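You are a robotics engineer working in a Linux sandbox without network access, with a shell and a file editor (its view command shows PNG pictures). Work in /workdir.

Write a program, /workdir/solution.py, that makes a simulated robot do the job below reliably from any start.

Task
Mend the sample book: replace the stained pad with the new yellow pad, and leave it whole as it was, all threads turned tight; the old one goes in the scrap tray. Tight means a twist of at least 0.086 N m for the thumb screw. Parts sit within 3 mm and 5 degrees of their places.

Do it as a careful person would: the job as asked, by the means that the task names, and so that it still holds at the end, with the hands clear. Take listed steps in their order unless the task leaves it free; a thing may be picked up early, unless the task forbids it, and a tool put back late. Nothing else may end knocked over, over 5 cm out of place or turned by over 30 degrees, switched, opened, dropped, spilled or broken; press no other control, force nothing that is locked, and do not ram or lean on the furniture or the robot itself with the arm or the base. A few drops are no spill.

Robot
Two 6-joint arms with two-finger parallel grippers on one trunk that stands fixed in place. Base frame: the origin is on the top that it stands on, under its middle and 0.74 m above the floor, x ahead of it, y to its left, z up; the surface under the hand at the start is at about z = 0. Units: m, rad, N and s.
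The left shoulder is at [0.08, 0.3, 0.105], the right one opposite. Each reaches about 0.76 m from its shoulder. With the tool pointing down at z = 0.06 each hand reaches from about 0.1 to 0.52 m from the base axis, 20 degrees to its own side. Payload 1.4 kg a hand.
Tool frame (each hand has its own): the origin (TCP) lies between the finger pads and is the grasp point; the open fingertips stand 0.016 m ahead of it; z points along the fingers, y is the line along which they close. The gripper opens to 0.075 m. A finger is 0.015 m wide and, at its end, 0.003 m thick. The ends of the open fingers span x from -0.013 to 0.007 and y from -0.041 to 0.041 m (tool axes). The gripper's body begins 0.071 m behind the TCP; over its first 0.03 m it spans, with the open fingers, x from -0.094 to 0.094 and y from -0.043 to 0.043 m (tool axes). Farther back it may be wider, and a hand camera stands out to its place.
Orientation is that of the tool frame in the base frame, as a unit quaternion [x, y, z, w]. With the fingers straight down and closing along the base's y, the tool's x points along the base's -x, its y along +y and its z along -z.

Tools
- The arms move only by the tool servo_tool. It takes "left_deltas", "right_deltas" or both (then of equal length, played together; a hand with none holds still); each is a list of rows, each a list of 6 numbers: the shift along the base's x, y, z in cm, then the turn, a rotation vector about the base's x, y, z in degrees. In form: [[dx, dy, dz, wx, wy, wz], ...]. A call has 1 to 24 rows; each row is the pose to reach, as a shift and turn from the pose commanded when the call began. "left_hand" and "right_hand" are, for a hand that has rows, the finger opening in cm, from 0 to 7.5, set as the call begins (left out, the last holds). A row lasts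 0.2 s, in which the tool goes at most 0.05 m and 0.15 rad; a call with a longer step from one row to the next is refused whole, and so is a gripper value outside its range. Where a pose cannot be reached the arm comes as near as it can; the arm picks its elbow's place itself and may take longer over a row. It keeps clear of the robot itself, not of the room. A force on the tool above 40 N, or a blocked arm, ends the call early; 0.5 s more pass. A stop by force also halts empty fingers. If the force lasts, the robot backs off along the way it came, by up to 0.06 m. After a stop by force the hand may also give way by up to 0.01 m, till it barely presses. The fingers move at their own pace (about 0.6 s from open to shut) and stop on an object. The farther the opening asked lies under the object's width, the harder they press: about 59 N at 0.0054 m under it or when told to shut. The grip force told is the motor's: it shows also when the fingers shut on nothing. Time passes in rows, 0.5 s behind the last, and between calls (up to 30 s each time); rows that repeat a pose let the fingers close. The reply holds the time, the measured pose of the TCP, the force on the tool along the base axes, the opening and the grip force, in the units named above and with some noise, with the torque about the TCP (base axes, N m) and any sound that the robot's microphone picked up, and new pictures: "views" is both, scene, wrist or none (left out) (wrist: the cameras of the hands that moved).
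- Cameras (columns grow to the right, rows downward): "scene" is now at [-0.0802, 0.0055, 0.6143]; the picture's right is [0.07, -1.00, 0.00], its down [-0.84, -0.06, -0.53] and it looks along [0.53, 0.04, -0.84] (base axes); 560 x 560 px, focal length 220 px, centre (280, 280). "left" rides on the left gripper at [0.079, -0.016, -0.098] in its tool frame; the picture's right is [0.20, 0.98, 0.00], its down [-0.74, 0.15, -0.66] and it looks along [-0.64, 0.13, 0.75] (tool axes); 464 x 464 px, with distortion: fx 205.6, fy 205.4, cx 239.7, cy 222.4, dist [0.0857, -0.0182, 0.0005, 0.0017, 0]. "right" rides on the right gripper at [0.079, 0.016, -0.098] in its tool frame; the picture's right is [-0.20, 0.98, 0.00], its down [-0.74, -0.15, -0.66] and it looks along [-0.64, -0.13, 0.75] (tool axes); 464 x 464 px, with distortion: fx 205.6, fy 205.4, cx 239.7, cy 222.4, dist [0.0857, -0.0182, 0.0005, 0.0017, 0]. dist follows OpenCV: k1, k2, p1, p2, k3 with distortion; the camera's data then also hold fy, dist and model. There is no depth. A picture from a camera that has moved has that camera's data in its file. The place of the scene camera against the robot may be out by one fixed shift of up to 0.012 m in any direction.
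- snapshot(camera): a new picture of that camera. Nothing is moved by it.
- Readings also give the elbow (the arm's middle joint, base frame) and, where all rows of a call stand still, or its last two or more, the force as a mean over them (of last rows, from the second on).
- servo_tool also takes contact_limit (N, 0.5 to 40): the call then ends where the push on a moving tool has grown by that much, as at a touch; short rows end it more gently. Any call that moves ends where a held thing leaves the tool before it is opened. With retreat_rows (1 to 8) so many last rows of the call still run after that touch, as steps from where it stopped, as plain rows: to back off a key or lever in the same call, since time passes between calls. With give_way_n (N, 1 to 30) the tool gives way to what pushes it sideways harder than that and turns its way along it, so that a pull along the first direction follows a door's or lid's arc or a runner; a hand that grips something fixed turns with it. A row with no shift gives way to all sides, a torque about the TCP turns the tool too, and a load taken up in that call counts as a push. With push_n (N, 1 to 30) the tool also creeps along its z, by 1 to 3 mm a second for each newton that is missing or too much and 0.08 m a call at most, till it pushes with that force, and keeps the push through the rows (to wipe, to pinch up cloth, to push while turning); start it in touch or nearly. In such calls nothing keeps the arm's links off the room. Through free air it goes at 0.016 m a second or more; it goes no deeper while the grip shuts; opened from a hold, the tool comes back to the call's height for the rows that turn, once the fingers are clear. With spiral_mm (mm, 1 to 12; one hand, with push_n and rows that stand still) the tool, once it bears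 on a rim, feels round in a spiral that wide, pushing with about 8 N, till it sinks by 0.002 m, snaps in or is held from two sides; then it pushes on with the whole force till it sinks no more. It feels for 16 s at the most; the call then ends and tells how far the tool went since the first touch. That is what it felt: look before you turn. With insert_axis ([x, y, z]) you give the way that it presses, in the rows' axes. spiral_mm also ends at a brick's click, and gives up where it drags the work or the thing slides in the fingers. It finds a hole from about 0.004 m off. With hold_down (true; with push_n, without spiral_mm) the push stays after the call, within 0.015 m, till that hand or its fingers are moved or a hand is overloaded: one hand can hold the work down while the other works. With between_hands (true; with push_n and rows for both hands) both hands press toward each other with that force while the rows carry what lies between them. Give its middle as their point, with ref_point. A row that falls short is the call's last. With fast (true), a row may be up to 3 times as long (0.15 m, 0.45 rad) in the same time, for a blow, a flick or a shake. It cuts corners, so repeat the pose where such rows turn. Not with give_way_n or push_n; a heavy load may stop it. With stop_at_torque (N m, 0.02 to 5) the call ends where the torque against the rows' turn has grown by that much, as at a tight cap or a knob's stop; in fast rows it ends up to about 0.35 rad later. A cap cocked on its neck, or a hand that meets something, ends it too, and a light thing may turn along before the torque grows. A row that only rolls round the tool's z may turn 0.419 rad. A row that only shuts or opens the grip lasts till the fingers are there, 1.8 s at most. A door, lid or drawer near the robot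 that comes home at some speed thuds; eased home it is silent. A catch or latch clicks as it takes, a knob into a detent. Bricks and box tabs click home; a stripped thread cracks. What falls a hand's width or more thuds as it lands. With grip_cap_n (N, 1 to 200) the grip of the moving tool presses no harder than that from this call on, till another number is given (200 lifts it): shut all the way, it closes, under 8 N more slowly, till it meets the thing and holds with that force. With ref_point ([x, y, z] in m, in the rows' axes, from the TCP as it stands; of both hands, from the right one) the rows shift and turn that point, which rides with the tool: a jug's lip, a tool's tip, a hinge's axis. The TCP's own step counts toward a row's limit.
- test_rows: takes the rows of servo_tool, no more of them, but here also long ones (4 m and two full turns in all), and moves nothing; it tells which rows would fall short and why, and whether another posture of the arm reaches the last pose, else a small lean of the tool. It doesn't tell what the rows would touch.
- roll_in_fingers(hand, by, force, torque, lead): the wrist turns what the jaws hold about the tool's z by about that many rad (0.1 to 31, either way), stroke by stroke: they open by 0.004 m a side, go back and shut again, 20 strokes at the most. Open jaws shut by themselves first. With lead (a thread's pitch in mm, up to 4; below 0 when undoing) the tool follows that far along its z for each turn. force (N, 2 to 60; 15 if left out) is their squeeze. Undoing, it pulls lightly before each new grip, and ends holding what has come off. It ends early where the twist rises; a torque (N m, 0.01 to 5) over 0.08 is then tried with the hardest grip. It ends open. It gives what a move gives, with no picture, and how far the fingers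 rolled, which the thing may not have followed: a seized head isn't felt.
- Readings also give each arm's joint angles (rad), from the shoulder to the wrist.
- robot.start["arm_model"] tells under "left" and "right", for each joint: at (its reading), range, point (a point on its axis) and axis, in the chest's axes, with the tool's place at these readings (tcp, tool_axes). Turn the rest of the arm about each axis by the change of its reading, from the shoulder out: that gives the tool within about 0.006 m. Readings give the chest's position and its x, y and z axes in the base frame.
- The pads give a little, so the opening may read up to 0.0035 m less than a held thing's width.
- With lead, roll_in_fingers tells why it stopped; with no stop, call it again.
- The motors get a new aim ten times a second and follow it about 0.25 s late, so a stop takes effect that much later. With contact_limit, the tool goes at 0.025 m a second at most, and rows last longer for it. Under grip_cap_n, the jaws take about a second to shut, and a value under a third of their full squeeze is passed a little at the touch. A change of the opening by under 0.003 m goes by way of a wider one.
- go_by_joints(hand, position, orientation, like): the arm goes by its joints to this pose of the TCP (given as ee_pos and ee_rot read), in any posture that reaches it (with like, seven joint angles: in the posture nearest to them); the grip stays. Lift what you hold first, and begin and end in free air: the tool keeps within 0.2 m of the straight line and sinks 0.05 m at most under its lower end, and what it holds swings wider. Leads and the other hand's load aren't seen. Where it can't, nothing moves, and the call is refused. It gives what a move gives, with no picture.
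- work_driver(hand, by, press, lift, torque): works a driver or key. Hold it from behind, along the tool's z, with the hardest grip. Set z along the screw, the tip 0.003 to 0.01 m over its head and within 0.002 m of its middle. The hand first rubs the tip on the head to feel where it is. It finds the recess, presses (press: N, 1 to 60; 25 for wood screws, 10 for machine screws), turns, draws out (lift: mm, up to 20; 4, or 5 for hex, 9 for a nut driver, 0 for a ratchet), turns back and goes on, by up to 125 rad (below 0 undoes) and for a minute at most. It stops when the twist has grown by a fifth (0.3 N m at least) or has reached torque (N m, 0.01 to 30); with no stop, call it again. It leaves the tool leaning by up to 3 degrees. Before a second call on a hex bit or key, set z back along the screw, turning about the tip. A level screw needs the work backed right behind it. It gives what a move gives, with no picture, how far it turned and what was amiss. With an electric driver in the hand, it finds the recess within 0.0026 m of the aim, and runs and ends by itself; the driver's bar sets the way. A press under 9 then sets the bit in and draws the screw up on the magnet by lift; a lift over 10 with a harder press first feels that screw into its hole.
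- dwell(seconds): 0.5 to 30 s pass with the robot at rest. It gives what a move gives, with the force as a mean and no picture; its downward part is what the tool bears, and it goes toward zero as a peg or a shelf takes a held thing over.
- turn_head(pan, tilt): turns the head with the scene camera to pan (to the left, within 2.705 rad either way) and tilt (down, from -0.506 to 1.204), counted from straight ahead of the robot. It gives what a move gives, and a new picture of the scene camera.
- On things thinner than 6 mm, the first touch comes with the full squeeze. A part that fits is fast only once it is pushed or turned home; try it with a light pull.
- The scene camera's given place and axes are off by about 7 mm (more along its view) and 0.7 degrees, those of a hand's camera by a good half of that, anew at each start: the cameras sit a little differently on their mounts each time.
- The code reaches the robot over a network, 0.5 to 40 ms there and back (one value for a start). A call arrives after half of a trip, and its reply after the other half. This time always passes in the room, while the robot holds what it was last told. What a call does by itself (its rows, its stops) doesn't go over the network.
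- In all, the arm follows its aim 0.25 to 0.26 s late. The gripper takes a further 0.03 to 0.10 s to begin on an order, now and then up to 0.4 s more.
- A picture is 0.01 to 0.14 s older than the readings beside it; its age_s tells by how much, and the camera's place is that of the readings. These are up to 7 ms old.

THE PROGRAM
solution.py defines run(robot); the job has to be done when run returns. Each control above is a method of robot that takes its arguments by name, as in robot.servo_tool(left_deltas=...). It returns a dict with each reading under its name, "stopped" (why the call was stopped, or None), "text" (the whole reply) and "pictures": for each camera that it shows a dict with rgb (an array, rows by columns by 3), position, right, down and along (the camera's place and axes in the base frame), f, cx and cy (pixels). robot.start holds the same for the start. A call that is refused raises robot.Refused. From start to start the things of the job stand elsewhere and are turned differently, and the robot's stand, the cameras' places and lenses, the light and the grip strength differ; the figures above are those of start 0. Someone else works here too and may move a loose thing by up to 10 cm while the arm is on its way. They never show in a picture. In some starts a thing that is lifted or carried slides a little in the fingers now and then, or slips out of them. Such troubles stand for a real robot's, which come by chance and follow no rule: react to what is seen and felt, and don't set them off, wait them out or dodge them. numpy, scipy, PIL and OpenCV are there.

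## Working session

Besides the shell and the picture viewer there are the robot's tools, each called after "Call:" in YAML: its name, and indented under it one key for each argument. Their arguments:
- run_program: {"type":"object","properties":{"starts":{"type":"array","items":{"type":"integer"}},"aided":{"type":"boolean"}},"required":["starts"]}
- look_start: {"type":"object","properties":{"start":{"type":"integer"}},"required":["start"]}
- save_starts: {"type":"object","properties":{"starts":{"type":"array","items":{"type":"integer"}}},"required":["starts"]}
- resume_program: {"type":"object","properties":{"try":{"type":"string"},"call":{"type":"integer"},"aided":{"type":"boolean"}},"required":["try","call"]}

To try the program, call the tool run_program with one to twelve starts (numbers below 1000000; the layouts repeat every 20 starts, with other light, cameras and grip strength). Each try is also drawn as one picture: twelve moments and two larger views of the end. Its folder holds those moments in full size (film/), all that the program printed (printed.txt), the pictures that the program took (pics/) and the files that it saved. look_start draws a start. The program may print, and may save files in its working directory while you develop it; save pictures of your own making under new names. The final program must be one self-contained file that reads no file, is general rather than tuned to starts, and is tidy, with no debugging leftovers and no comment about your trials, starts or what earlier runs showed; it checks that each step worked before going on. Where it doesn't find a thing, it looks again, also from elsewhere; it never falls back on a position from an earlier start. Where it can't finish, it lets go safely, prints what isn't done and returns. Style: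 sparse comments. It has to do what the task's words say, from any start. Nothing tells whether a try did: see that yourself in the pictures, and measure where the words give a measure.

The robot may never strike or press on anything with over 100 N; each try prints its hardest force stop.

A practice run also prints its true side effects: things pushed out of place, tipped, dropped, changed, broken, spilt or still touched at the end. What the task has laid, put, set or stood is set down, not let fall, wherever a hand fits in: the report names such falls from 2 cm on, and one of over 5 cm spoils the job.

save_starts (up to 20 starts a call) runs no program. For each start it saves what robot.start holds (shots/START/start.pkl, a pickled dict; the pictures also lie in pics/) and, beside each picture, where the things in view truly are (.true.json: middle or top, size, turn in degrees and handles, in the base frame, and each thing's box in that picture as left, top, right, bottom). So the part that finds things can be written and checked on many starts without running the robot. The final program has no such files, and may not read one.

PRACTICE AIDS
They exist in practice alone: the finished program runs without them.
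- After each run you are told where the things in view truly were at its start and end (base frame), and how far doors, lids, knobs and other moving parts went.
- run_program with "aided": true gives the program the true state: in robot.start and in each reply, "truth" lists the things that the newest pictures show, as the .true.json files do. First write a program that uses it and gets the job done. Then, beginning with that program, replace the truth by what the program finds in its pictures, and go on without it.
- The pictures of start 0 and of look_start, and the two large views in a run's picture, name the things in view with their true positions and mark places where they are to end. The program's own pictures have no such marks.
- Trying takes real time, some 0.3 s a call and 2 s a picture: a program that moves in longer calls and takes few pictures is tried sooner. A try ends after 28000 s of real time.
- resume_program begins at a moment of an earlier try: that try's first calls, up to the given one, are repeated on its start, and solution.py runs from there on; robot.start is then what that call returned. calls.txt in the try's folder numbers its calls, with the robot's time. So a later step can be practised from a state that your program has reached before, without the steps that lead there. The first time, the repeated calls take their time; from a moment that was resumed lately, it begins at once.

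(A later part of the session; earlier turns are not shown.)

```bash
cd /workdir && cat src/e_world.py
```

```text
from d_arm import *
# ---------------------------------------------------------------- keeping track

STILL = spread([0.2, 0.2, 0], [0, 0, 0.12])
JOSTLED = spread([0.7, 0.7, 0], [0, 0, 0.4])
SHIFTED = spread([3, 3, 0], [0, 0, 3])
ASKEW = spread([2, 2, 3], [3, 3, 2])
SUNK = spread([0.2, 0.2, 3], [1, 1, 0])
TRUSTED = 0.4               # share of the expected edges that a picture must show for its fit to count


class World:
    def __init__(self, robot):
        self.robot, self.luck = robot, np.random.default_rng(0)
        self.board, self.book = make_board(), make_book()
        self.old, self.new = make_pad('stained pad', at(0, 0, GREEN_TOP)), make_pad('new pad', at(*RESTS[0], REST_TOP))
        self.cover, self.tray = make_cover(at(0, 0, PAD_TOP)), make_tray(at(-55, -225, BOARD_TOP))
        self.screws = [*map(Screw, ('left thumb screw', 'right thumb screw'), POSTS, PARKING)]
        sound = make_sound_pads()
        self.things = [self.old, self.new, self.cover, self.tray, *self.screws, sound]
        self.bodies = [self.board, self.book, *self.things]
        for thing in (sound, self.old, self.cover, *self.screws):
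            self.seat(thing, thing.pose)
        self.new.seat = self.old.seat
        self.base, self.overview, self.jostled = np.eye(4), None, True
        self.arms = [Arm(self, 'left'), Arm(self, 'right')]
        self.left, self.right = self.arms
        for arm in self.arms:
            self.calibrate(arm, robot.start['pictures'][arm.name])

    def known(self, but=None):
        return [body for body in self.bodies if not body.lost and body is not but]

    def call(self, control, **arguments):
        try:
            reply = getattr(self.robot, control)(**arguments)
        except self.robot.Refused as refusal:
            raise Trouble(f'{control} was refused: {refusal}') from None
        if 'left_ee_pos' in reply:
            for arm in self.arms:
                arm.read(reply)
                if arm.held:
                    arm.held.pose = arm.tool @ arm.grip
        return reply

    def find_board(self):
        picture = self.robot.start['pictures']['scene']
        for pan, dip in ((0, 1), (0.4, 0.9), (-0.4, 0.9), (None, None)):
            view = View(picture)
            found = sweep(view, [], self.bodies, [at(310, 0, 0, a * DEG) for a in range(-20, 21, 4)], grid(130, 250, 6))
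            if found:
                view.pose = inv(found[0][1]) @ view.told
                fit(view, spread(np.array([12, 12, 7]), np.array([0.7, 0.7, 3])), self.bodies, self.bodies)
                if self.board.seen > 0.45:
                    where, eye = view.told @ inv(view.pose), view.told[:3, 3]
                    ray = where[:3, 3] - eye
                    self.base = inv(frame(rot(UP * heading(where)), eye - ray * eye[2] / ray[2]))
                    self.overview = view.pose
                    return True
            if pan is not None:
                picture = self.call('turn_head', pan=pan, tilt=dip)['pictures']['scene']
        raise Trouble('the work board was not found')

    def find_tray(self, view, shifts, turns):
        """The pose near its last one at which the tray's outline best suits the picture."""
        tray = self.tray
        poses = [tray.pose @ at(0, 0, 0, turn * DEG) for turn in turns]
        score, pose = (sweep(view, [self.board], [tray], poses, shifts) or [(0, None)])[0]
        if score < 0.2:
            raise Trouble('the scrap tray was not found')
        return pose

    def calibrate(self, arm, picture):
        """Adds a picture of the empty fingers to those from which the camera's mount is found."""
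        view = View(picture)
        arm.shots.append((view, arm.opening))
        arm.finger_mount = find_mount(arm.shots, inv(arm.told) @ view.told)

    def seat(self, thing, pose):
        """Notes that a thing sits on the book's posts, at this pose in the book."""
        thing.holder, thing.seat, thing.pose = self.book, pose, self.book.pose @ pose

    def look(self, arm, loose=None, empty=False):
        """Takes a picture with the hand's camera and updates the arm, its load, the book and the loose things.

        loose gives the covariance of each body that may be off its place; empty also finds the camera's mount."""
        picture = self.call('snapshot', camera=arm.name)['pictures'][arm.name]
        if empty:
            self.calibrate(arm, picture)
        view = View(picture)
        view.pose, G = arm.camera()
        cov, wider = (G @ c @ G.T + 1e-10 * np.eye(6) for c in (arm.cov, arm.unsettled()))
        hand = make_hand(arm.tool, arm.opening, 1.2)
        hands = [hand] + [make_hand(other.tool, other.opening, 8) for other in self.arms if other is not arm]
        hidden = arm.held in (self.new, self.cover, self.old)
        self.book.cov = (None, STILL, JOSTLED)[1 + self.jostled - hidden]
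        for thing in self.things:
            thing.cov = JOSTLED
            if thing.holder is self.book:
                thing.pose, thing.cov = self.book.pose @ thing.seat, STILL
        riding = [hand]
        if arm.held:
            arm.held.pose = arm.tool @ arm.grip
            arm.held.cov = spread([1.5, 0.3, 1], [0.5, 2, 0.5], arm.tool[:3, :3]) if hidden else None
            riding.append(arm.held)
        for body, doubt in (loose or {}).items():
            body.cov = doubt
        doubt = 2.5 * np.sqrt(np.trace(cov[3:, 3:]) / 3 + np.trace(cov[:3, :3]) / 0.12)
        swing = min(doubt, 0.2) if doubt > 0.035 else 0
        ways = [(0, cov, 0, NEAR), (1, cov, swing, WIDE), (4, wider, 0, FAR)]
        poses, guess = [body.pose for body in self.bodies], view.pose
        if best_fit(view, self.known() + hands, self.known(), riding, ways) == 2 or view.seen < TRUSTED:
            arm.cov = arm.unsettled()
        view.hands = hands
        if view.seen < TRUSTED:
            view.pose, hand.pose = guess, arm.tool
            for body, pose in zip(self.bodies, poses):
                body.pose, body.seen = pose, 0.
            return view
        arm.learn(view.pose, view.cov)
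        if arm.held in self.screws and tilt(arm.held.pose) < 20 * DEG:
            back = np.cross(hand.pose[:3, 1], -UP)
            far_edge(view, self.known() + hands, arm.held, back / np.linalg.norm(back))
        if arm.held:
            arm.grip = arm.mount @ inv(view.pose) @ arm.held.pose
        self.jostled = False
        return view
```

```bash
cd /workdir && cat src/f_job.py
```

```text
from e_world import *
# ---------------------------------------------------------------- the job

CLEAR = 92 * MM             # height of the TCP at which the empty fingers pass over everything
CARRY = 54 * MM             # height of the underside of a carried thing
HOLD = 21.5 * MM            # of the TCP over the collar of a gripped screw
SQUEEZE = 26                # N; the fingers slip on a screw's head at about 0.011 N m for each newton
TIGHT = 0.12                # N m over the wrist's own friction
FIRST_TURN, LAST_TURNS = 100 * DEG, 25 * DEG
ROUGH, FINE = (1.2, 1.2, 2, 2, 2, 4), (0.3, 0.3, 1.5, 1.5, 1.5, 0.2)
LOOKOUTS = list(product((-60, 70), (-230, -80, 80, 230)))
# where a hole is sought in turn (mm along and across the camera's view, which judges distance worst)
AIMS = np.array([(0, 0), (8, 0), (-8, 0), (0, 7), (0, -7), (15, 0), (-15, 0), (8, 8), (-8, -8), (8, -8), (-8, 8),
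                 (22, 0), (-22, 0)]) / 10
CLEARINGS = [(-80, 50), (-80, -50), (70, 135), (70, -135)]


def screw_grip(screw, yaw):
    return frame(pointing(yaw), screw.pose[:3, 3] + UP * HOLD)


def flat_grip(side, lean, low, along=0.):
    """The tool in the frame of a pad or cover, gripping across it with the fingertips low over its underside."""
    R = pointing(side * np.pi / 2, lean)
    tips = np.array([[5 * MM, 0, TIP], [-8 * MM, 0, TIP]]) @ R.T
    return frame(R, [0, along - (R @ [-3 * MM, 0, 12 * MM])[1], low - tips[:, 2].min()])


def cheapest(options, works):
    """Of (cost, *option) tuples, the cheapest option that works, or None."""
    return next((option for _, *option in sorted(options, key=lambda o: o[0]) if works(*option)), None)


class Hands(World):
    """Moving, gripping and searching, whatever the thing."""

    def travel(self, arm, T, height=CLEAR, **options):
        """Goes up to this height, across, and down to T."""
        arm.rise(height - 3 * MM - arm.tool[2, 3], 0.01)
        arm.glide(raised(T, max(height - T[2, 3], 0)), 0.025, **options)
        if T[2, 3] < height:
            arm.glide(T, 0.01)

    def withdraw(self, arm):
        if not arm.away:
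            home = carry(self.base, np.array([0.27, arm.side * 0.35, 0.13]))
            self.travel(arm, frame(pointing(heading(self.base)), home), 0.105)
            arm.away = True

    def use(self, arm):
        """Clears the way for this arm."""
        self.withdraw(self.right if arm is self.left else self.left)
        arm.away = False
        return arm

    def begin(self, arm):
        """Finds the mount of the hand's camera and the arm's errors, on the way to the book."""
        self.use(arm).anchor()
        self.look(arm)
        for x, y, z, yaw in ((0, 190, 120, 20), (-20, 130, 110, 70), (0, 90, 110, 30)):
            arm.glide(frame(pointing(-arm.side * yaw * DEG), np.array([x, arm.side * y, z]) * MM))
            self.look(arm, empty=True)
        return self.board.seen > 0.5

    def survey(self, thing, spot):
        """Clues to a thing in pictures of a spot from three sides."""
        spot = np.r_[np.clip(spot, [-0.13, -0.33], [0.09, 0.33]), CLEAR]
        arm, clues = self.use(self.left if spot[1] > -0.02 else self.right), []
        for yaw in arm.bearing(spot) + arm.side * np.array([-60, 0, 60]) * DEG:
            self.travel(arm, frame(pointing(yaw), spot), opening=0.075)
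            view = self.look(arm)
            clues.append(Clue(view, self.known() + view.hands, thing))
        return clues

    def locate(self, thing):
        """Finds a thing that is lost, first where it was last, then all over the board."""
        if not thing.lost:
            return
        is_screw, last = thing in self.screws, thing.pose[:2, 3]
        seat = thing.on_post(THREAD) if is_screw else thing.seat
        seats = [raised(self.book.pose @ seat, dz * MM) for dz in ((0, 4, -3) if is_screw else (0,))]
        places, room = seats + ([thing.hole] if is_screw else []), relief(self.known())
        for spot in [last, *sorted(np.array(LOOKOUTS) * MM, key=lambda spot: np.linalg.norm(spot - last))]:
            for _ in range(2):
                clues = self.survey(thing, spot)
                pose = hunt(clues, thing, room, places, self.luck)
                evidence = [] if pose is None else np.concatenate([clue.evidence(pose) for clue in clues])
                found = np.sum(evidence) > max(0.3 * np.count_nonzero(evidence), 200 if is_screw else 4000)
                self.hunted(clues, thing, pose, evidence)
                if not found or np.linalg.norm(pose[:2, 3] - spot) < 0.06:
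                    break
                spot = pose[:2, 3]
            if found:
                thing.pose, thing.lost, thing.sought, thing.holder = pose, False, True, None
                if any(pose is place for place in seats):
                    self.seat(thing, seat)
                return
        raise Trouble(f'the {thing.name} was not found')

    def lose(self, thing, why):
        thing.lost, thing.holder = True, None
        raise Trouble(f'the {thing.name} {why}')

    def shows(self, view, thing):
        """Whether the look has found the thing, by its edges or, since a screw's are faint, by its colour."""
        if thing not in self.screws:
            return thing.seen > (0.08 if thing is self.tray else 0.3)
        evidence = Clue(view, self.known(thing) + view.hands, thing).evidence(thing.pose)
        self.debug(f'shows {thing.seen:.2f} {evidence.sum():.0f}/{np.count_nonzero(evidence)}', thing, thing.pose)
        return thing.seen > 0.3 or evidence.sum() > max(0.5 * np.count_nonzero(evidence), 60)

    def confirm(self, view, thing):
        """Gives up a thing that the look did not show, unless a search has only just found it there."""
        sought, thing.sought = thing.sought, False
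        if not sought and not self.shows(view, thing):
            self.lose(thing, 'is not in its place')

    def look_at_book(self, loose=None, y=0., height=CLEAR):
        self.travel(self.use(self.left), frame(pointing(-90 * DEG), [0, y, height]), height, opening=0.075)
        return self.look(self.left, loose)

    def sight_posts(self, posts):
        """Corrects the book's pose by the bores of these posts, which have play in what lies on them."""
        info, pull = np.linalg.inv(spread([1, 1, 0], [0, 0, 0.7])), np.zeros(6)
        for x, y in sorted(posts):
            mouth = at(x, y, POST_TOP)
            view = self.look_at_book(y=min(y, 0) * MM)
            shift = find_bore(view, self.book.pose @ mouth)
            self.debug(f'bore {y} {shift if shift is None else shift * 1000}', self.book, np.eye(4))
            if shift is not None:
                J = lever(mouth[:3, 3])[:2] / (0.2 * MM)
                info, pull = info + J.T @ J, pull + J.T @ shift[:2] / (0.2 * MM)
        correction = moved(np.eye(4), np.linalg.solve(info, pull))
        self.book.pose = self.book.pose @ correction
        for thing in self.things:
            if thing.holder:
                self.seat(thing, inv(correction) @ thing.seat)

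    def mind_book(self):
        """Looks at the book from above and, if it has ridden up on its brackets, slides it back between them."""
        arm, book, grip = self.left, self.book, flat_grip(-1, 0, 27 * MM)
        for _ in range(6):
            self.look_at_book({book: ASKEW})
            self.debug('book', book, np.eye(4))
            if within(book.pose, np.eye(4), (3, 3, 1.9, 9, 9, 1.3)):
                break
            self.look(arm, {book: ASKEW})
            if relief(self.known())(book.pose @ grip, hand_points(68 * MM, 0.075)).min() < 0:
                break
            arm.glide(book.pose @ grip, 0.006)
            self.look(arm, {book: ASKEW})
            arm.trim(book.pose @ grip, ROUGH)
            arm.fingers(0, grip_cap_n=self.squeeze)
            self.look(arm, {book: ASKEW})
            self.debug('book gripped', book, np.eye(4))
            # a little past its place, for the posts have play in the pads
            past = moved(np.eye(4), gap(book.pose, np.eye(4)) * [-0.4, -0.4, 0, 0, 0, -0.4]) @ inv(book.pose) @ arm.tool
            arm.glide(past, 0.001)
            arm.trim(past, (0.8, 0.8, 5, 3, 3, 0.5), tries=6)
            arm.press(2 * MM)
            self.let_go(arm)
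            book.pose = np.eye(4)
        book.pose, self.jostled = at(*book.pose[:2, 3] / MM, 0, heading(book.pose)), True
        self.look(arm)

    def close_on(self, arm, thing, pose, tolerance, loose=None):
        """Brings the open fingers to pose(), which may change with each look, and shuts them."""
        for _ in range(4):
            self.look(arm, loose)
            if within(pose(), arm.tool, 1.5 * np.array(tolerance)):
                break
            if arm.trim(pose(), tolerance) and tolerance is ROUGH:
                break
        arm.fingers(0, grip_cap_n=self.squeeze)
        self.jostled = thing.holder is self.book
        if not -4 * MM < arm.opening - thing.width < 2 * MM:
            self.lose(thing, 'is not between the fingers as it should be')

    def hold(self, arm, thing):
        """Notes that the thing now rides in the fingers, which have centred and squared it."""
        grip = inv(arm.tool) @ thing.pose
        if thing not in self.screws:
            R = align(grip[:3, 0], grip[:3, 0] * [0, 1, 0]) @ grip[:3, :3]
        elif abs(grip[1, 2]) < 0.35:
            R = align(grip[:3, 2], grip[:3, 2] * [1, 0, 1]) @ grip[:3, :3]
        else:
            R = grip[:3, :3]
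        arm.held, arm.span, thing.holder = thing, arm.opening, None
        arm.grip = frame(R, carry(grip, thing.middle) * [1, 0, 1] - R @ thing.middle)

    def let_go(self, arm, spare=16 * MM):
        if arm.held:
            arm.play([arm.q])
        arm.held = None
        arm.fingers(arm.opening + spare)

    def offer(self, arm, goal, depth, tolerance, aim):
        """Brings the held thing over goal(), off by aim, and lowers it till it bears on a rim or has run the last
        depth of its way in a hole or on the posts. Returns the height that is left."""
        thing = arm.held
        ends = np.array([(0, 0, -SHANK)] if thing in self.screws else [(x, y, 0) for x, y in POSTS]) * MM
        key, hover = frame(p=ends.mean(0)), (5 if thing in self.screws else 3) * MM
        ahead = (goal() @ inv(arm.grip))[:3, 0] * [1, 1, 0]
        shift = (aim + [-0.15 if thing in self.screws else 0.35, 0]) @ [ahead, np.cross(UP, ahead)] * MM

        def height():
            return (carry(thing.pose, ends) - carry(goal(), ends))[:, 2].max()

        arm.rise(depth + hover - height(), 0.003)
        for _ in range(5):
            self.look(arm)
            tool, J, _ = arm.model(arm.q)
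            way = (lever((thing.pose @ key)[:3, 3] - tool[:3, 3]) @ J)[:3, 1]
            above = frame(p=shift + UP * depth + way / way[2] * hover) @ goal() @ key
            if within(above, thing.pose @ key, 1.3 * np.array(tolerance)):
                break
            if not within(above, thing.pose @ key, (4, 4, 4, 4, 4, 8)):
                arm.glide(raised(above, MM) @ inv(arm.grip @ key), 0.004)
            arm.trim(above, tolerance, arm.grip @ key)
        self.debug('above', thing, goal())
        if not within(above, thing.pose @ key, (4, 4, 4, 5, 5, 20)):
            raise Trouble(f'the {thing.name} could not be brought over its place')
        arm.press(height() - depth + min(depth, 4 * MM) + 3 * MM)
        self.jostled = True
        self.debug('pressed', thing, goal())
        if 2 * MM < height() < depth - MM:
            arm.glide(raised(goal(), -2 * MM) @ inv(arm.grip), 0.002)
        self.look(arm)
        self.debug('down', thing, goal())
        return height()


class Screwing(Hands):
    """The thumb screws: out of the posts, into the block, and back."""

    def swing_room(self, arm, screw):
        """The yaws between which the hand can turn about the screw's post."""
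        top = screw.on_post(THREAD)[:3, 3] + UP * HOLD
        yaws = arm.bearing(top) + np.arange(-100, 101, 10) * DEG
        good = np.r_[0, [arm.margin(frame(pointing(yaw), top)) > 0.04 for yaw in yaws], 0]
        runs = np.flatnonzero(np.diff(good)).reshape(-1, 2)
        if not len(runs):
            return 0., 0.
        first, last = runs[np.diff(runs).argmax()]
        return yaws[first], yaws[last - 1]

    def arm_for(self, screw):
        """The arm that turns this screw best, and the yaws between which it does."""
        arm, low, high = max(((arm, *self.swing_room(arm, screw)) for arm in self.arms),
                             key=lambda option: option[2] - option[1] + 0.15 * option[0].side)
        if high - low < 30 * DEG:
            raise Trouble(f'the {screw.name} is out of reach')
        return self.use(arm), low, high

    def swing(self, arm, tool, centre, angle, rise, step):
        """Turns the hand from the pose tool about the upright through centre."""
        path = [arm.q]
        for t in np.linspace(0, 1, int(abs(angle) / step) + 3)[1:]:
            T = frame(rot(UP * angle * t), centre + UP * rise * t) @ frame(p=-centre) @ tool
            path.append(arm.eased(T, path[-1], 0.02))
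        arm.follow(path[1:], fast=True)

    def regrip(self, arm, screw, yaw, tolerance=ROUGH):
        """Brings the open hand round a screw in its post to this yaw, and grips it."""
        centre = screw.pose[:3, 3]
        if arm.opening < 0.03:
            self.let_go(arm)
        if np.linalg.norm(arm.tool[:3, 3] - centre - UP * HOLD) < 8 * MM:
            now = arm.bearing(centre)
            now += (heading(arm.tool) - now) % (2 * np.pi) - np.pi
            self.swing(arm, raised(screw_grip(screw, now), 2 * MM), centre, yaw - now, -2 * MM, 0.3)
        else:
            self.travel(arm, raised(screw_grip(screw, yaw), 22 * MM), opening=0.04)
            self.look(arm)
            arm.glide(screw_grip(screw, yaw), 0.008)
        self.close_on(arm, screw, lambda: screw_grip(screw, yaw), tolerance)

    def turn(self, arm, screw, yaw, angle):
        """Turns the gripped screw from this yaw of the hand, pressing on it lightly."""
        turns, (aside, _, ahead) = angle / (2 * np.pi), (inv(arm.tool) @ screw.pose)[:3, 3]
        tool = frame(pointing(yaw), screw.pose[:3, 3]) @ frame(p=[-aside, 0, 2 * MM - ahead])
        self.swing(arm, tool, screw.pose[:3, 3], angle, PITCH * turns, 0.22)
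        self.seat(screw, screw.on_post(screw.turns + turns))

    def is_fast(self, arm, screw, seat):
        """Pulls lightly at the held screw. If the book follows, sets it back and lets go of the screw."""
        def lift_of_book():
            view = self.look(arm, {self.book: ASKEW})
            lift, self.book.pose = carry(self.book.pose, seat[:3, 3])[2] - seat[2, 3], book
            return lift if view.seen > TRUSTED else np.nan

        book, start, pulled = self.book.pose, arm.tool[2, 3], 0
        level = np.clip(np.nan_to_num(lift_of_book()), -0.5 * MM, MM)
        for pull in (3.6 * MM, 1.5 * MM, 1.5 * MM):
            before = arm.tool[2, 3]
            arm.rise(pull, slack=0.4 * MM)
< truncated lines 297-412 >
...cost += 200 * (skew > 0.3) + 3 * (arm is not (self.left if middle[1] > 0 else self.right))
                if skew < 0.3 or (lean == 0 and opening > 0.03):
                    options.append((cost, arm, frame(R, middle + UP * up * MM - R @ [-1.5 * MM, 0, 11 * MM]), opening))
        best = cheapest(options, lambda arm, tool, opening: room(tool, hands[opening]).min() > 0.5 * MM
                        and arm.reaches(tool, raised(tool, 25 * MM)))
        if not best:
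            self.lose(screw, 'lies where the fingers cannot get at it')
        arm, tool, opening = best
        offset = tool[:3, 3] - middle

        def grip():
            return frame(tool[:3, :3], carry(screw.pose, screw.middle) + offset)

        self.travel(self.use(arm), raised(tool, 25 * MM), opening=opening)
        self.look(arm, {screw: SHIFTED})
        arm.glide(raised(grip(), 2 * MM), 0.005)
        self.close_on(arm, screw, grip, (0.7, 0.7, 0.8, 2, 2, 3))
        self.look(arm)
        self.hold(arm, screw)
        self.debug(f'picked up, slant {np.arctan2(-arm.grip[0, 2], -arm.grip[2, 2]) / DEG:.0f} skew {arm.grip[1, 2]:.2f}', screw, np.eye(4))
        arm.rise(20 * MM)
        return arm

    def take_out(self, screw):
        """Brings the screw a step nearer to standing in the block, and tells whether it stands there."""
        def parked():
            return not screw.lost and not screw.holder and within(screw.pose, screw.hole, (4, 4, 1, 1, 1, 180))

        self.locate(screw)
        self.mind_book()
        if screw.holder:
            self.park(self.unscrew(screw), True)
        elif not parked():
            self.park(self.pick_up(screw), False)
        return parked()

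    def start(self, screw):
        """Takes the screw from the block to its post, and tells whether its thread has taken."""
        if not self.take_out(screw):
            return False
        self.sight_posts([screw.post])
        arm, _, high = self.arm_for(screw)
        first = self.parking_grip(arm, screw, inv(frame(pointing(0.), UP * HOLD)))
        if first is None:
            raise Trouble(f'the {screw.name} is out of reach')

        def grip():
            return frame(first[:3, :3], screw.pose[:3, 3] - first[:3, 2] * HOLD)

        self.travel(arm, raised(grip(), 12 * MM), opening=0.04)
        self.confirm(self.look(arm, {screw: SHIFTED}), screw)
        arm.glide(grip(), 0.005)
        self.close_on(arm, screw, grip, (0.6, 0.6, 1, 1.5, 1.5, 4))
        self.look(arm)
        self.debug('gripped', screw, np.eye(4))
        self.hold(arm, screw)
        seat = screw.on_post(THREAD, high + heading(frame(pointing(0.)) @ arm.grip))
        depth = (POST_TOP + SHANK) * MM - seat[2, 3]
        self.convey(arm, raised(self.book.pose @ seat, 10 * MM))
        self.save('over' + screw.name[0])
        for _ in range(4):
            aim = AIMS[screw.offers % len(AIMS)]
            left = self.offer(arm, lambda: self.book.pose @ seat, depth, (0.3, 0.3, 1.5, 1.5, 1.5, 5), aim)
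            screw.offers += 1
            self.swing(arm, raised(arm.tool, -6 * MM), carry(screw.pose, -UP * SHANK * MM), -FIRST_TURN, 0, 0.22)
            self.look(arm)
            self.debug('turned', screw, self.book.pose @ seat)
            if self.is_fast(arm, screw, screw.on_post(THREAD - FIRST_TURN / (2 * np.pi))):
                return True
            if left > depth + 2 * MM:       # a touch this high shows that the screw has slid down in the fingers
                arm.grip = inv(arm.tool) @ raised(screw.pose, depth - left)
        self.park(arm, True)
        return False

    def screw_in(self, screw):
        """Runs the screw down in long strokes, then in short ones until the wrist feels it tight."""
        screw.started = screw.started and screw.holder or self.start(screw)
        if not screw.started:
            return False
        self.save('in' + screw.name[0])
        arm, low, high = self.arm_for(screw)
        free, twists = 2 * np.pi * screw.turns - 40 * DEG, [0.08]
        count = int(np.ceil(free / (high - low)))
        for _ in range(count):
            self.regrip(arm, screw, high)
            self.turn(arm, screw, high, -free / count)
            twists.append(arm.twist)
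            self.debug(f'twist {arm.twist}', screw, self.book.pose)
        yaw, felt = low, 0
        for stroke in range(60):
            if yaw - LAST_TURNS < low:
                yaw, self.squeeze = high, SQUEEZE * (1 if stroke < 30 else 1.5)
                self.regrip(arm, screw, yaw)
            self.turn(arm, screw, yaw, -LAST_TURNS)
            yaw -= LAST_TURNS
            felt = felt + 1 if arm.twist > np.median(twists) + TIGHT else 0
            self.debug(f'short twist {arm.twist}', screw, self.book.pose)
            if felt == 2:
                break
        self.let_go(arm)
        self.squeeze = SQUEEZE
        arm.rise(15 * MM)
        self.seat(screw, screw.on_post(0))
        self.look(arm, {screw: SUNK})
        self.debug('tight', screw, self.book.pose)
        proud = screw.pose[2, 3] - COVER_TOP * MM
        if felt < 2 or proud > 2.8 * MM:
            screw.started = False
            self.seat(screw, screw.on_post(proud / PITCH))
            raise Trouble(f'the {screw.name} did not turn down tight')
        return True


class Job(Screwing):
    """The pads and the cover, and the job as a whole."""

    def __init__(self, robot):
        super().__init__(robot)
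        self.squeeze = SQUEEZE

    def free_rests(self, thing):
        """The rests on which nothing else lies, the new pad's own last."""
        room = relief(self.known(thing))
        rests = [at(x, y, REST_TOP) for x, y in RESTS[1:] + RESTS[:1]]
        return [rest for rest in rests if room(rest, grid(40, 92, 3)).min() > -MM]

    def plan_grip(self, thing, goals):
        """An arm, one of the goals, a grip and an opening with which the thing can be taken there."""
        room, options = relief(self.known(thing)), []
        hands = {opening: hand_points(thing.width, opening)
                 for opening in (0.075, thing.width + 10 * MM, thing.width + 6 * MM)}
        parting = hand_points(thing.width, thing.width + 8 * MM)
        lows = np.array((-3, -1, 0.7) if thing is self.cover else (3, 4.5)) * MM

        def strain(arm, pose, grip):
            """A nearly straight arm is unsteady, which matters most at the posts."""
            q = arm.joints_for(pose @ grip)
            return 200 if q is None else (80 if np.linalg.norm(pose[:2, 3]) < 0.02 else 25) * max(1.15 - q[2], 0)

        for arm, side, lean, along in product(self.arms, (-1, 1), range(0, 28, 3), (0, -12, 12, -24, 24, -40, 40)):
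            grips = [flat_grip(side, lean * DEG, low, along * MM) for low in lows]
            base = lean + abs(along) + (side == arm.side) + 8 * (arm is self.right) + strain(arm, thing.pose, grips[0])
            for k, goal in enumerate(goals if base < 200 else []):
                cost = base + 60 * k + strain(arm, goal, grips[0])
                options += [(cost + 8 * i + 6 * j, arm, goal, grip, opening)
                            for (i, grip), (j, opening) in product(enumerate(grips), enumerate(hands))]

        def works(arm, goal, grip, opening):
            return (room(thing.pose @ grip, hands[opening]).min() > 0.5 * MM and room(goal @ grip, parting).min() > 0
                    and arm.reaches(*(raised(pose, height) @ grip for pose in (thing.pose, goal)
                                      for height in (0, CARRY + 3 * MM - pose[2, 3]))))

        return cheapest(options, works) or self.lose(thing, 'lies where the fingers cannot get at it')

    def pick(self, thing, goals):
        """Grips a pad or the cover and carries it over one of the goals; returns the arm and that goal."""
        arm, goal, grip, opening = self.plan_grip(thing, goals)
        loose = None if thing.holder else {thing: SHIFTED}
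        self.travel(self.use(arm), thing.pose @ raised(grip, 22 * MM), opening=opening)
        self.confirm(self.look(arm, loose), thing)
        self.debug(f'found {thing.seen:.2f}', thing, np.eye(4))
        arm.glide(thing.pose @ grip, 0.006)
        self.close_on(arm, thing, lambda: thing.pose @ grip, (0.7, 1.5, 0.9, 1.5, 1, 0.7), loose)
        self.look(arm, loose)
        self.hold(arm, thing)
        self.bring(arm, goal)
        return arm, goal

    def bring(self, arm, goal):
        """Lifts the held pad or cover and carries it, level, over goal."""
        thing = arm.held
        arm.rise(CARRY - carry(thing.pose, thing.skin)[:, 2].min(), 0.003)
        self.jostled = True
        self.look(arm)
        self.debug('lifted', thing, np.eye(4))
        arm.glide(raised(goal, CARRY - goal[2, 3]) @ inv(arm.grip), 0.02)

    def put_down(self, arm, goal):
        thing = arm.held
        self.look(arm)
        arm.glide(raised(goal, 8 * MM) @ inv(arm.grip), 0.006)
        self.look(arm)
        arm.trim(raised(goal, 6 * MM), (1.5, 1.5, 3, 1, 1, 1), arm.grip)
        arm.glide(raised(goal, -2.5 * MM) @ inv(arm.grip), 0.002)
        self.look(arm)
        self.debug('down', thing, goal)
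        self.let_go(arm, 10 * MM)
        arm.rise(25 * MM)
        self.look(arm, {thing: ASKEW})
        self.debug(f'set {thing.seen:.2f}', thing, goal)
        if thing.seen < 0.3 or not within(thing.pose, goal, (10, 10, 3.5, 3, 6, 8)):
            self.lose(thing, 'does not lie where it was put')
        thing.pose = at(*thing.pose[:2, 3] / MM, goal[2, 3] / MM, heading(thing.pose))

    def take_off_cover(self):
        self.locate(self.cover)
        self.mind_book()
        self.put_down(*self.pick(self.cover, self.free_rests(self.cover)))
        return True

    def locate_tray(self):
        """Checks the tray's place with the head's camera and, if it has changed, finds it closely with a hand's."""
        for arm in self.arms:
            self.withdraw(arm)
        view, tray = View(self.call('snapshot', camera='scene')['pictures']['scene']), self.tray
        view.pose = self.overview
        pose = self.find_tray(view, grid(126, 126, 3), range(-45, 46, 5))
        self.debug('scene tray', tray, pose)
        if tray.lost or not within(pose, tray.pose, (12, 12, 1, 1, 1, 8)):
            tray.pose, tray.lost = pose, True
            self.travel(self.use(self.right), frame(pointing(90 * DEG), pose[:3, 3] + [0, 0.02, 0.11]), opening=0.075)
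            tray.pose = self.find_tray(self.look(self.right), grid(16, 16, 1), range(-8, 9))
            tray.lost, tray.sought = False, True

    def scrap(self):
        """Lays the stained pad in the tray."""
        def floor():
            return raised(self.tray.pose, (TRAY_FLOOR - BOARD_TOP) * MM)

        self.locate_tray()
        self.locate(self.old)
        if within(inv(floor()) @ self.old.pose, np.eye(4), (18, 16, 3, 3, 6, 15)):
            return True
        self.mind_book()
        arm, _ = self.pick(self.old, [floor()])
        self.confirm(self.look(arm, {self.tray: SHIFTED}), self.tray)
        self.debug(f'tray {self.tray.seen:.2f}', self.tray, np.eye(4))
        self.put_down(arm, floor())
        return False

    def stack(self, thing):
        """Threads the new pad or the cover on the posts."""
        def goal():
            return raised(self.book.pose, level)

        level = thing.seat[2, 3]
        self.locate(thing)
        if not thing.holder:
            self.mind_book()
            self.sight_posts(POSTS)
            arm, _ = self.pick(thing, [goal()])
            self.save('over' + thing.name[0])
            if all(self.offer(arm, goal, POST_TOP * MM - level, FINE, aim) > 2 * MM for aim in AIMS[:5]):
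                raise Trouble(f'the {thing.name} would not go on the posts')
            self.let_go(arm, 12 * MM)
            self.seat(thing, inv(self.book.pose) @ goal())
            arm.rise(20 * MM)
        self.look_at_book({thing: ASKEW}, height=80 * MM)
        self.debug(f'stacked {thing.seen:.2f}', thing, goal())
        if thing.seen < 0.3 or not within(thing.pose, goal(), (3, 3, 2.8, 2.6, 3.2, 2.5)):
            self.lose(thing, 'does not sit on the posts')
        if thing is self.cover and thing.pose[2, 3] > level + 1.3 * MM:
            thing.holder = None
            raise Trouble('the cover lies on top of a post')
        return True

    def free_hand(self, arm):
        """Puts away what a hand still holds after a trouble."""
        thing = arm.held
        if thing in self.screws:
            if within(thing.pose, self.book.pose @ thing.on_post(THREAD), (3, 3, 5, 15, 15, 180)):
                arm.press(thing.pose[2, 3] - thing.on_post(THREAD)[2, 3] + 2 * MM)
                self.let_go(arm)
                thing.lost = True
            else:
                self.lay_down(arm)
        elif thing:
            rests = [rest for rest in self.free_rests(thing) if arm.reaches(rest @ inv(arm.grip))]
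            if not rests:
                raise Trouble(f'there is no free rest for the {thing.name}')
            rest = min(rests, key=lambda rest: np.linalg.norm(rest[:3, 3] - thing.pose[:3, 3]))
            self.bring(arm, rest)
            self.put_down(arm, rest)
        elif arm.squeeze > 8 and arm.opening > 3 * MM:
            self.let_go(arm, 10 * MM)

    def achieve(self, step, *arguments):
        """Repeats a step until it tells that it is done."""
        for _ in range(25):
            try:
                for arm in self.arms:
                    self.free_hand(arm)
                if step(*arguments):
                    return True
            except (Trouble, ValueError) as trouble:
                print(f'Trouble: {trouble}.')
        return False

    def lower_and_open(self, arm):
        if arm.held:
            arm.press(relief(self.known(arm.held))(arm.held.pose, arm.held.skin).min())
            self.let_go(arm, 10 * MM)

    def finish(self):
        for arm, action in product(self.arms, (self.free_hand, self.lower_and_open, self.withdraw)):
            try:
                action(arm)
            except Trouble as trouble:
                print(f'Trouble: {trouble}.')

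    def steps(self):
        return [('find the work board', self.find_board),
                *((f'calibrate the {arm.name} arm', self.begin, arm) for arm in (self.right, self.left)),
                *((f'take out the {screw.name}', self.take_out, screw) for screw in self.screws),
                ('take off the cover', self.take_off_cover),
                ('put the stained pad in the scrap tray', self.scrap),
                ('put on the new pad', self.stack, self.new),
                ('put on the cover', self.stack, self.cover),
                *((f'turn the {screw.name} tight', self.screw_in, screw) for screw in self.screws)]


def run(robot):
    job = Job(robot)
    steps = job.steps()
    while steps and job.achieve(*steps[0][1:]):
        steps.pop(0)
    job.finish()
    print('Not done: ' + '; '.join(step[0] for step in steps) + '.' if steps else 'The sample book is mended.')
```

```bash
cd /workdir && sed -n 290,415p src/f_job.py
```

```text
            return lift if view.seen > TRUSTED else np.nan

        book, start, pulled = self.book.pose, arm.tool[2, 3], 0
        level = np.clip(np.nan_to_num(lift_of_book()), -0.5 * MM, MM)
        for pull in (3.6 * MM, 1.5 * MM, 1.5 * MM):
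            before = arm.tool[2, 3]
            arm.rise(pull, slack=0.4 * MM)
            pulled += arm.tool[2, 3] - before
            follows = lift_of_book() - level
            self.debug(f'lifted {pulled * 1000:.1f} {level * 1000:.1f} follows {follows * 1000:.1f}', screw, book)
            if pulled > 3.1 * MM and follows < 0.17 * pulled:
                return False
            if follows > 1.6 * MM:
                break
        arm.press(arm.tool[2, 3] - start + MM)
        self.let_go(arm)
        self.seat(screw, seat)
        return True

    def unscrew(self, screw):
        """Turns the screw out, and returns the arm that holds it."""
        arm, low, high = self.arm_for(screw)
        # the strokes without a test end short of the thread's end, so the screw is never left loose in the post
        safe = 2 * np.pi * (THREAD - screw.turns) - 30 * DEG
        count = int(np.ceil(safe / (high - low)))
        for _ in range(count):
            self.regrip(arm, screw, low)
            self.turn(arm, screw, low, safe / count)
        for _ in range(int(2 * np.pi * (THREAD + 1) / (high - low))):
            self.regrip(arm, screw, low, (0.6, 0.6, 1.5, 1.5, 1.5, 4))
            self.turn(arm, screw, low, high - low)
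            self.look(arm)
            self.hold(arm, screw)
            if not self.is_fast(arm, screw, screw.seat):
                return arm
        raise Trouble(f'the {screw.name} would not come out')

    def parking_grip(self, arm, screw, grip):
        """The tool that holds a screw, gripped so, as upright in its hole as the reach allows; None if it cannot."""
        room, hand, mouth = relief(self.known(screw)), hand_points(screw.width, 0.04), screw.hole[:3, 3]
        bearing, slant, options = arm.bearing(mouth), np.arctan2(-grip[0, 2], -grip[2, 2]), []
        leans = {np.clip(slant, -limit, limit) for limit in np.array([36, 28, 20]) * DEG}
        for outward, lean, yaw in product(range(0, 13, 2), leans, [*range(60, 111, 10), *range(-110, -59, 10)]):
            R = rot(rot(UP * bearing) @ [0, -outward * DEG, 0]) @ pointing(bearing + yaw * DEG, lean)
            tool = frame(R, mouth - R @ grip[:3, 3])
            if tilt(tool @ grip) < 15 * DEG and room(tool, hand).min() > 0:
                margin = arm.margin(raised(tool, (SHANK + 5) * MM))
                options.append((tilt(tool @ grip) / DEG - 10 * min(margin, 0.3) + 3 * (yaw < 0), tool, margin))
        return (cheapest(options, lambda tool, margin: margin > 0.08) or [None])[0]

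    def convey(self, arm, above):
        """Carries the held screw between its post and the block, to the pose above."""
        screw, height = arm.held, CARRY + SHANK * MM
        arm.rise(min(height - screw.pose[2, 3], 12 * MM))
        R = max(screw.pose, above, key=lambda pose: pose[0, 3])[:3, :3]
        way = frame(R, (screw.pose[:3, 3] + above[:3, 3]) / 2 * [1, 1, 0] + UP * height)
        arm.glide(way @ inv(arm.grip), 0.015)
        arm.glide(above @ inv(arm.grip), 0.01)

    def park(self, arm, from_post):
        """Stands the held screw in its hole of the block, or else lays it down for a better grip."""
        screw = arm.held
        tool = self.parking_grip(arm, screw, arm.grip)
        if tool is None:
            return self.lay_down(arm)
        R = (tool @ arm.grip)[:3, :3]
        goal = frame(R, screw.hole[:3, 3] + R @ UP * SHANK * MM * 0.7 * [1, 1, 0])
        if from_post:
            self.convey(arm, raised(goal, (SHANK + 6) * MM))
        else:
            self.travel(arm, raised(goal, (SHANK + 7) * MM) @ inv(arm.grip))
        for aim in 1.5 * AIMS[:9]:
            left = self.offer(arm, lambda: goal, SHANK * MM, (0.5, 0.5, 1.5, 3, 3, 10), aim)
            if left < 4 * MM:
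                break
            # the touch on the block tells how low the screw hangs in the fingers
            arm.grip = inv(arm.tool) @ raised(screw.pose, 0.7 * (SHANK * MM - left))
        else:
            return self.lay_down(arm)
        self.let_go(arm)
        screw.pose = screw.hole
        arm.rise(15 * MM)
        shown = self.shows(self.look(arm, {screw: ASKEW}), screw)
        self.debug('parked', screw, screw.hole)
        if not shown or not within(screw.pose, screw.hole, (4, 4, 3.5, 12, 12, 180)):
            self.lose(screw, 'does not stand in the block')
        screw.pose = at(*screw.pose[:2, 3] / MM, BLOCK_TOP)

    def lay_down(self, arm):
        """Lays the held screw on its side in a free place, where it can be gripped well."""
        screw, options = arm.held, []
        room, hand = relief(self.known(screw)), hand_points(arm.opening, arm.opening + 12 * MM)
        for spot in (at(x, y, BOARD_TOP) for x, y in CLEARINGS):
            if room(spot, grid(28, 28, 2)).min() < -MM:
                continue
            bearing = arm.bearing(spot[:3, 3])
            for yaw, lean in product(range(-100, 101, 20), range(-30, 37, 6)):
                tool = frame(pointing(bearing + yaw * DEG, lean * DEG), spot[:3, 3])
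                tool = raised(tool, -room(tool @ arm.grip, screw.skin).min())
                pose, drop = tool @ arm.grip, max(MM - room(tool, hand).min(), 0)
                cost = (abs(tilt(pose) / DEG - 51) + 30 * abs(pose[:2, 2] @ [np.cos(bearing), np.sin(bearing)])
                        + 4 * drop / MM + 50 * np.linalg.norm(pose[:3, 3] - screw.pose[:3, 3]))
                options.append((cost, raised(tool, drop)))
        best = cheapest(options, lambda tool: arm.reaches(tool, raised(tool, 30 * MM)))
        if not best:
            raise Trouble(f'there is no place to lay the {screw.name} down')
        self.travel(arm, raised(best[0], 12 * MM))
        self.look(arm)
        arm.glide(raised(best[0], -MM), 0.003)
        self.let_go(arm, 12 * MM)
        screw.lost = True
        arm.rise(20 * MM)

    def pick_up(self, screw):
        """Grips a screw that lies about, as nearly from the top of its head as can be, and returns the arm."""
        room, axis, middle = relief(self.known(screw)), screw.pose[:3, 2], carry(screw.pose, screw.middle)
        hands, options = {opening: hand_points(screw.width, opening) for opening in (0.04, 0.034, 0.029)}, []
        for yaw, lean in product(np.arctan2(axis[1], axis[0]) + np.arange(24) * 15 * DEG, range(-32, 39, 4)):
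            R = pointing(yaw, lean * DEG)
            _, skew, along = np.abs(axis @ R) * [1, 1, np.sign(-axis @ R[:, 2])]
            for arm, up, opening in product(self.arms, range(7), hands):
                cost = np.arccos(along.clip(-1, 1)) / DEG + 3 * up + (0.04 - opening) / MM + 100 * skew
                cost += 200 * (skew > 0.3) + 3 * (arm is not (self.left if middle[1] > 0 else self.right))
                if skew < 0.3 or (lean == 0 and opening > 0.03):
                    options.append((cost, arm, frame(R, middle + UP * up * MM - R @ [-1.5 * MM, 0, 11 * MM]), opening))
        best = cheapest(options, lambda arm, tool, opening: room(tool, hands[opening]).min() > 0.5 * MM
```

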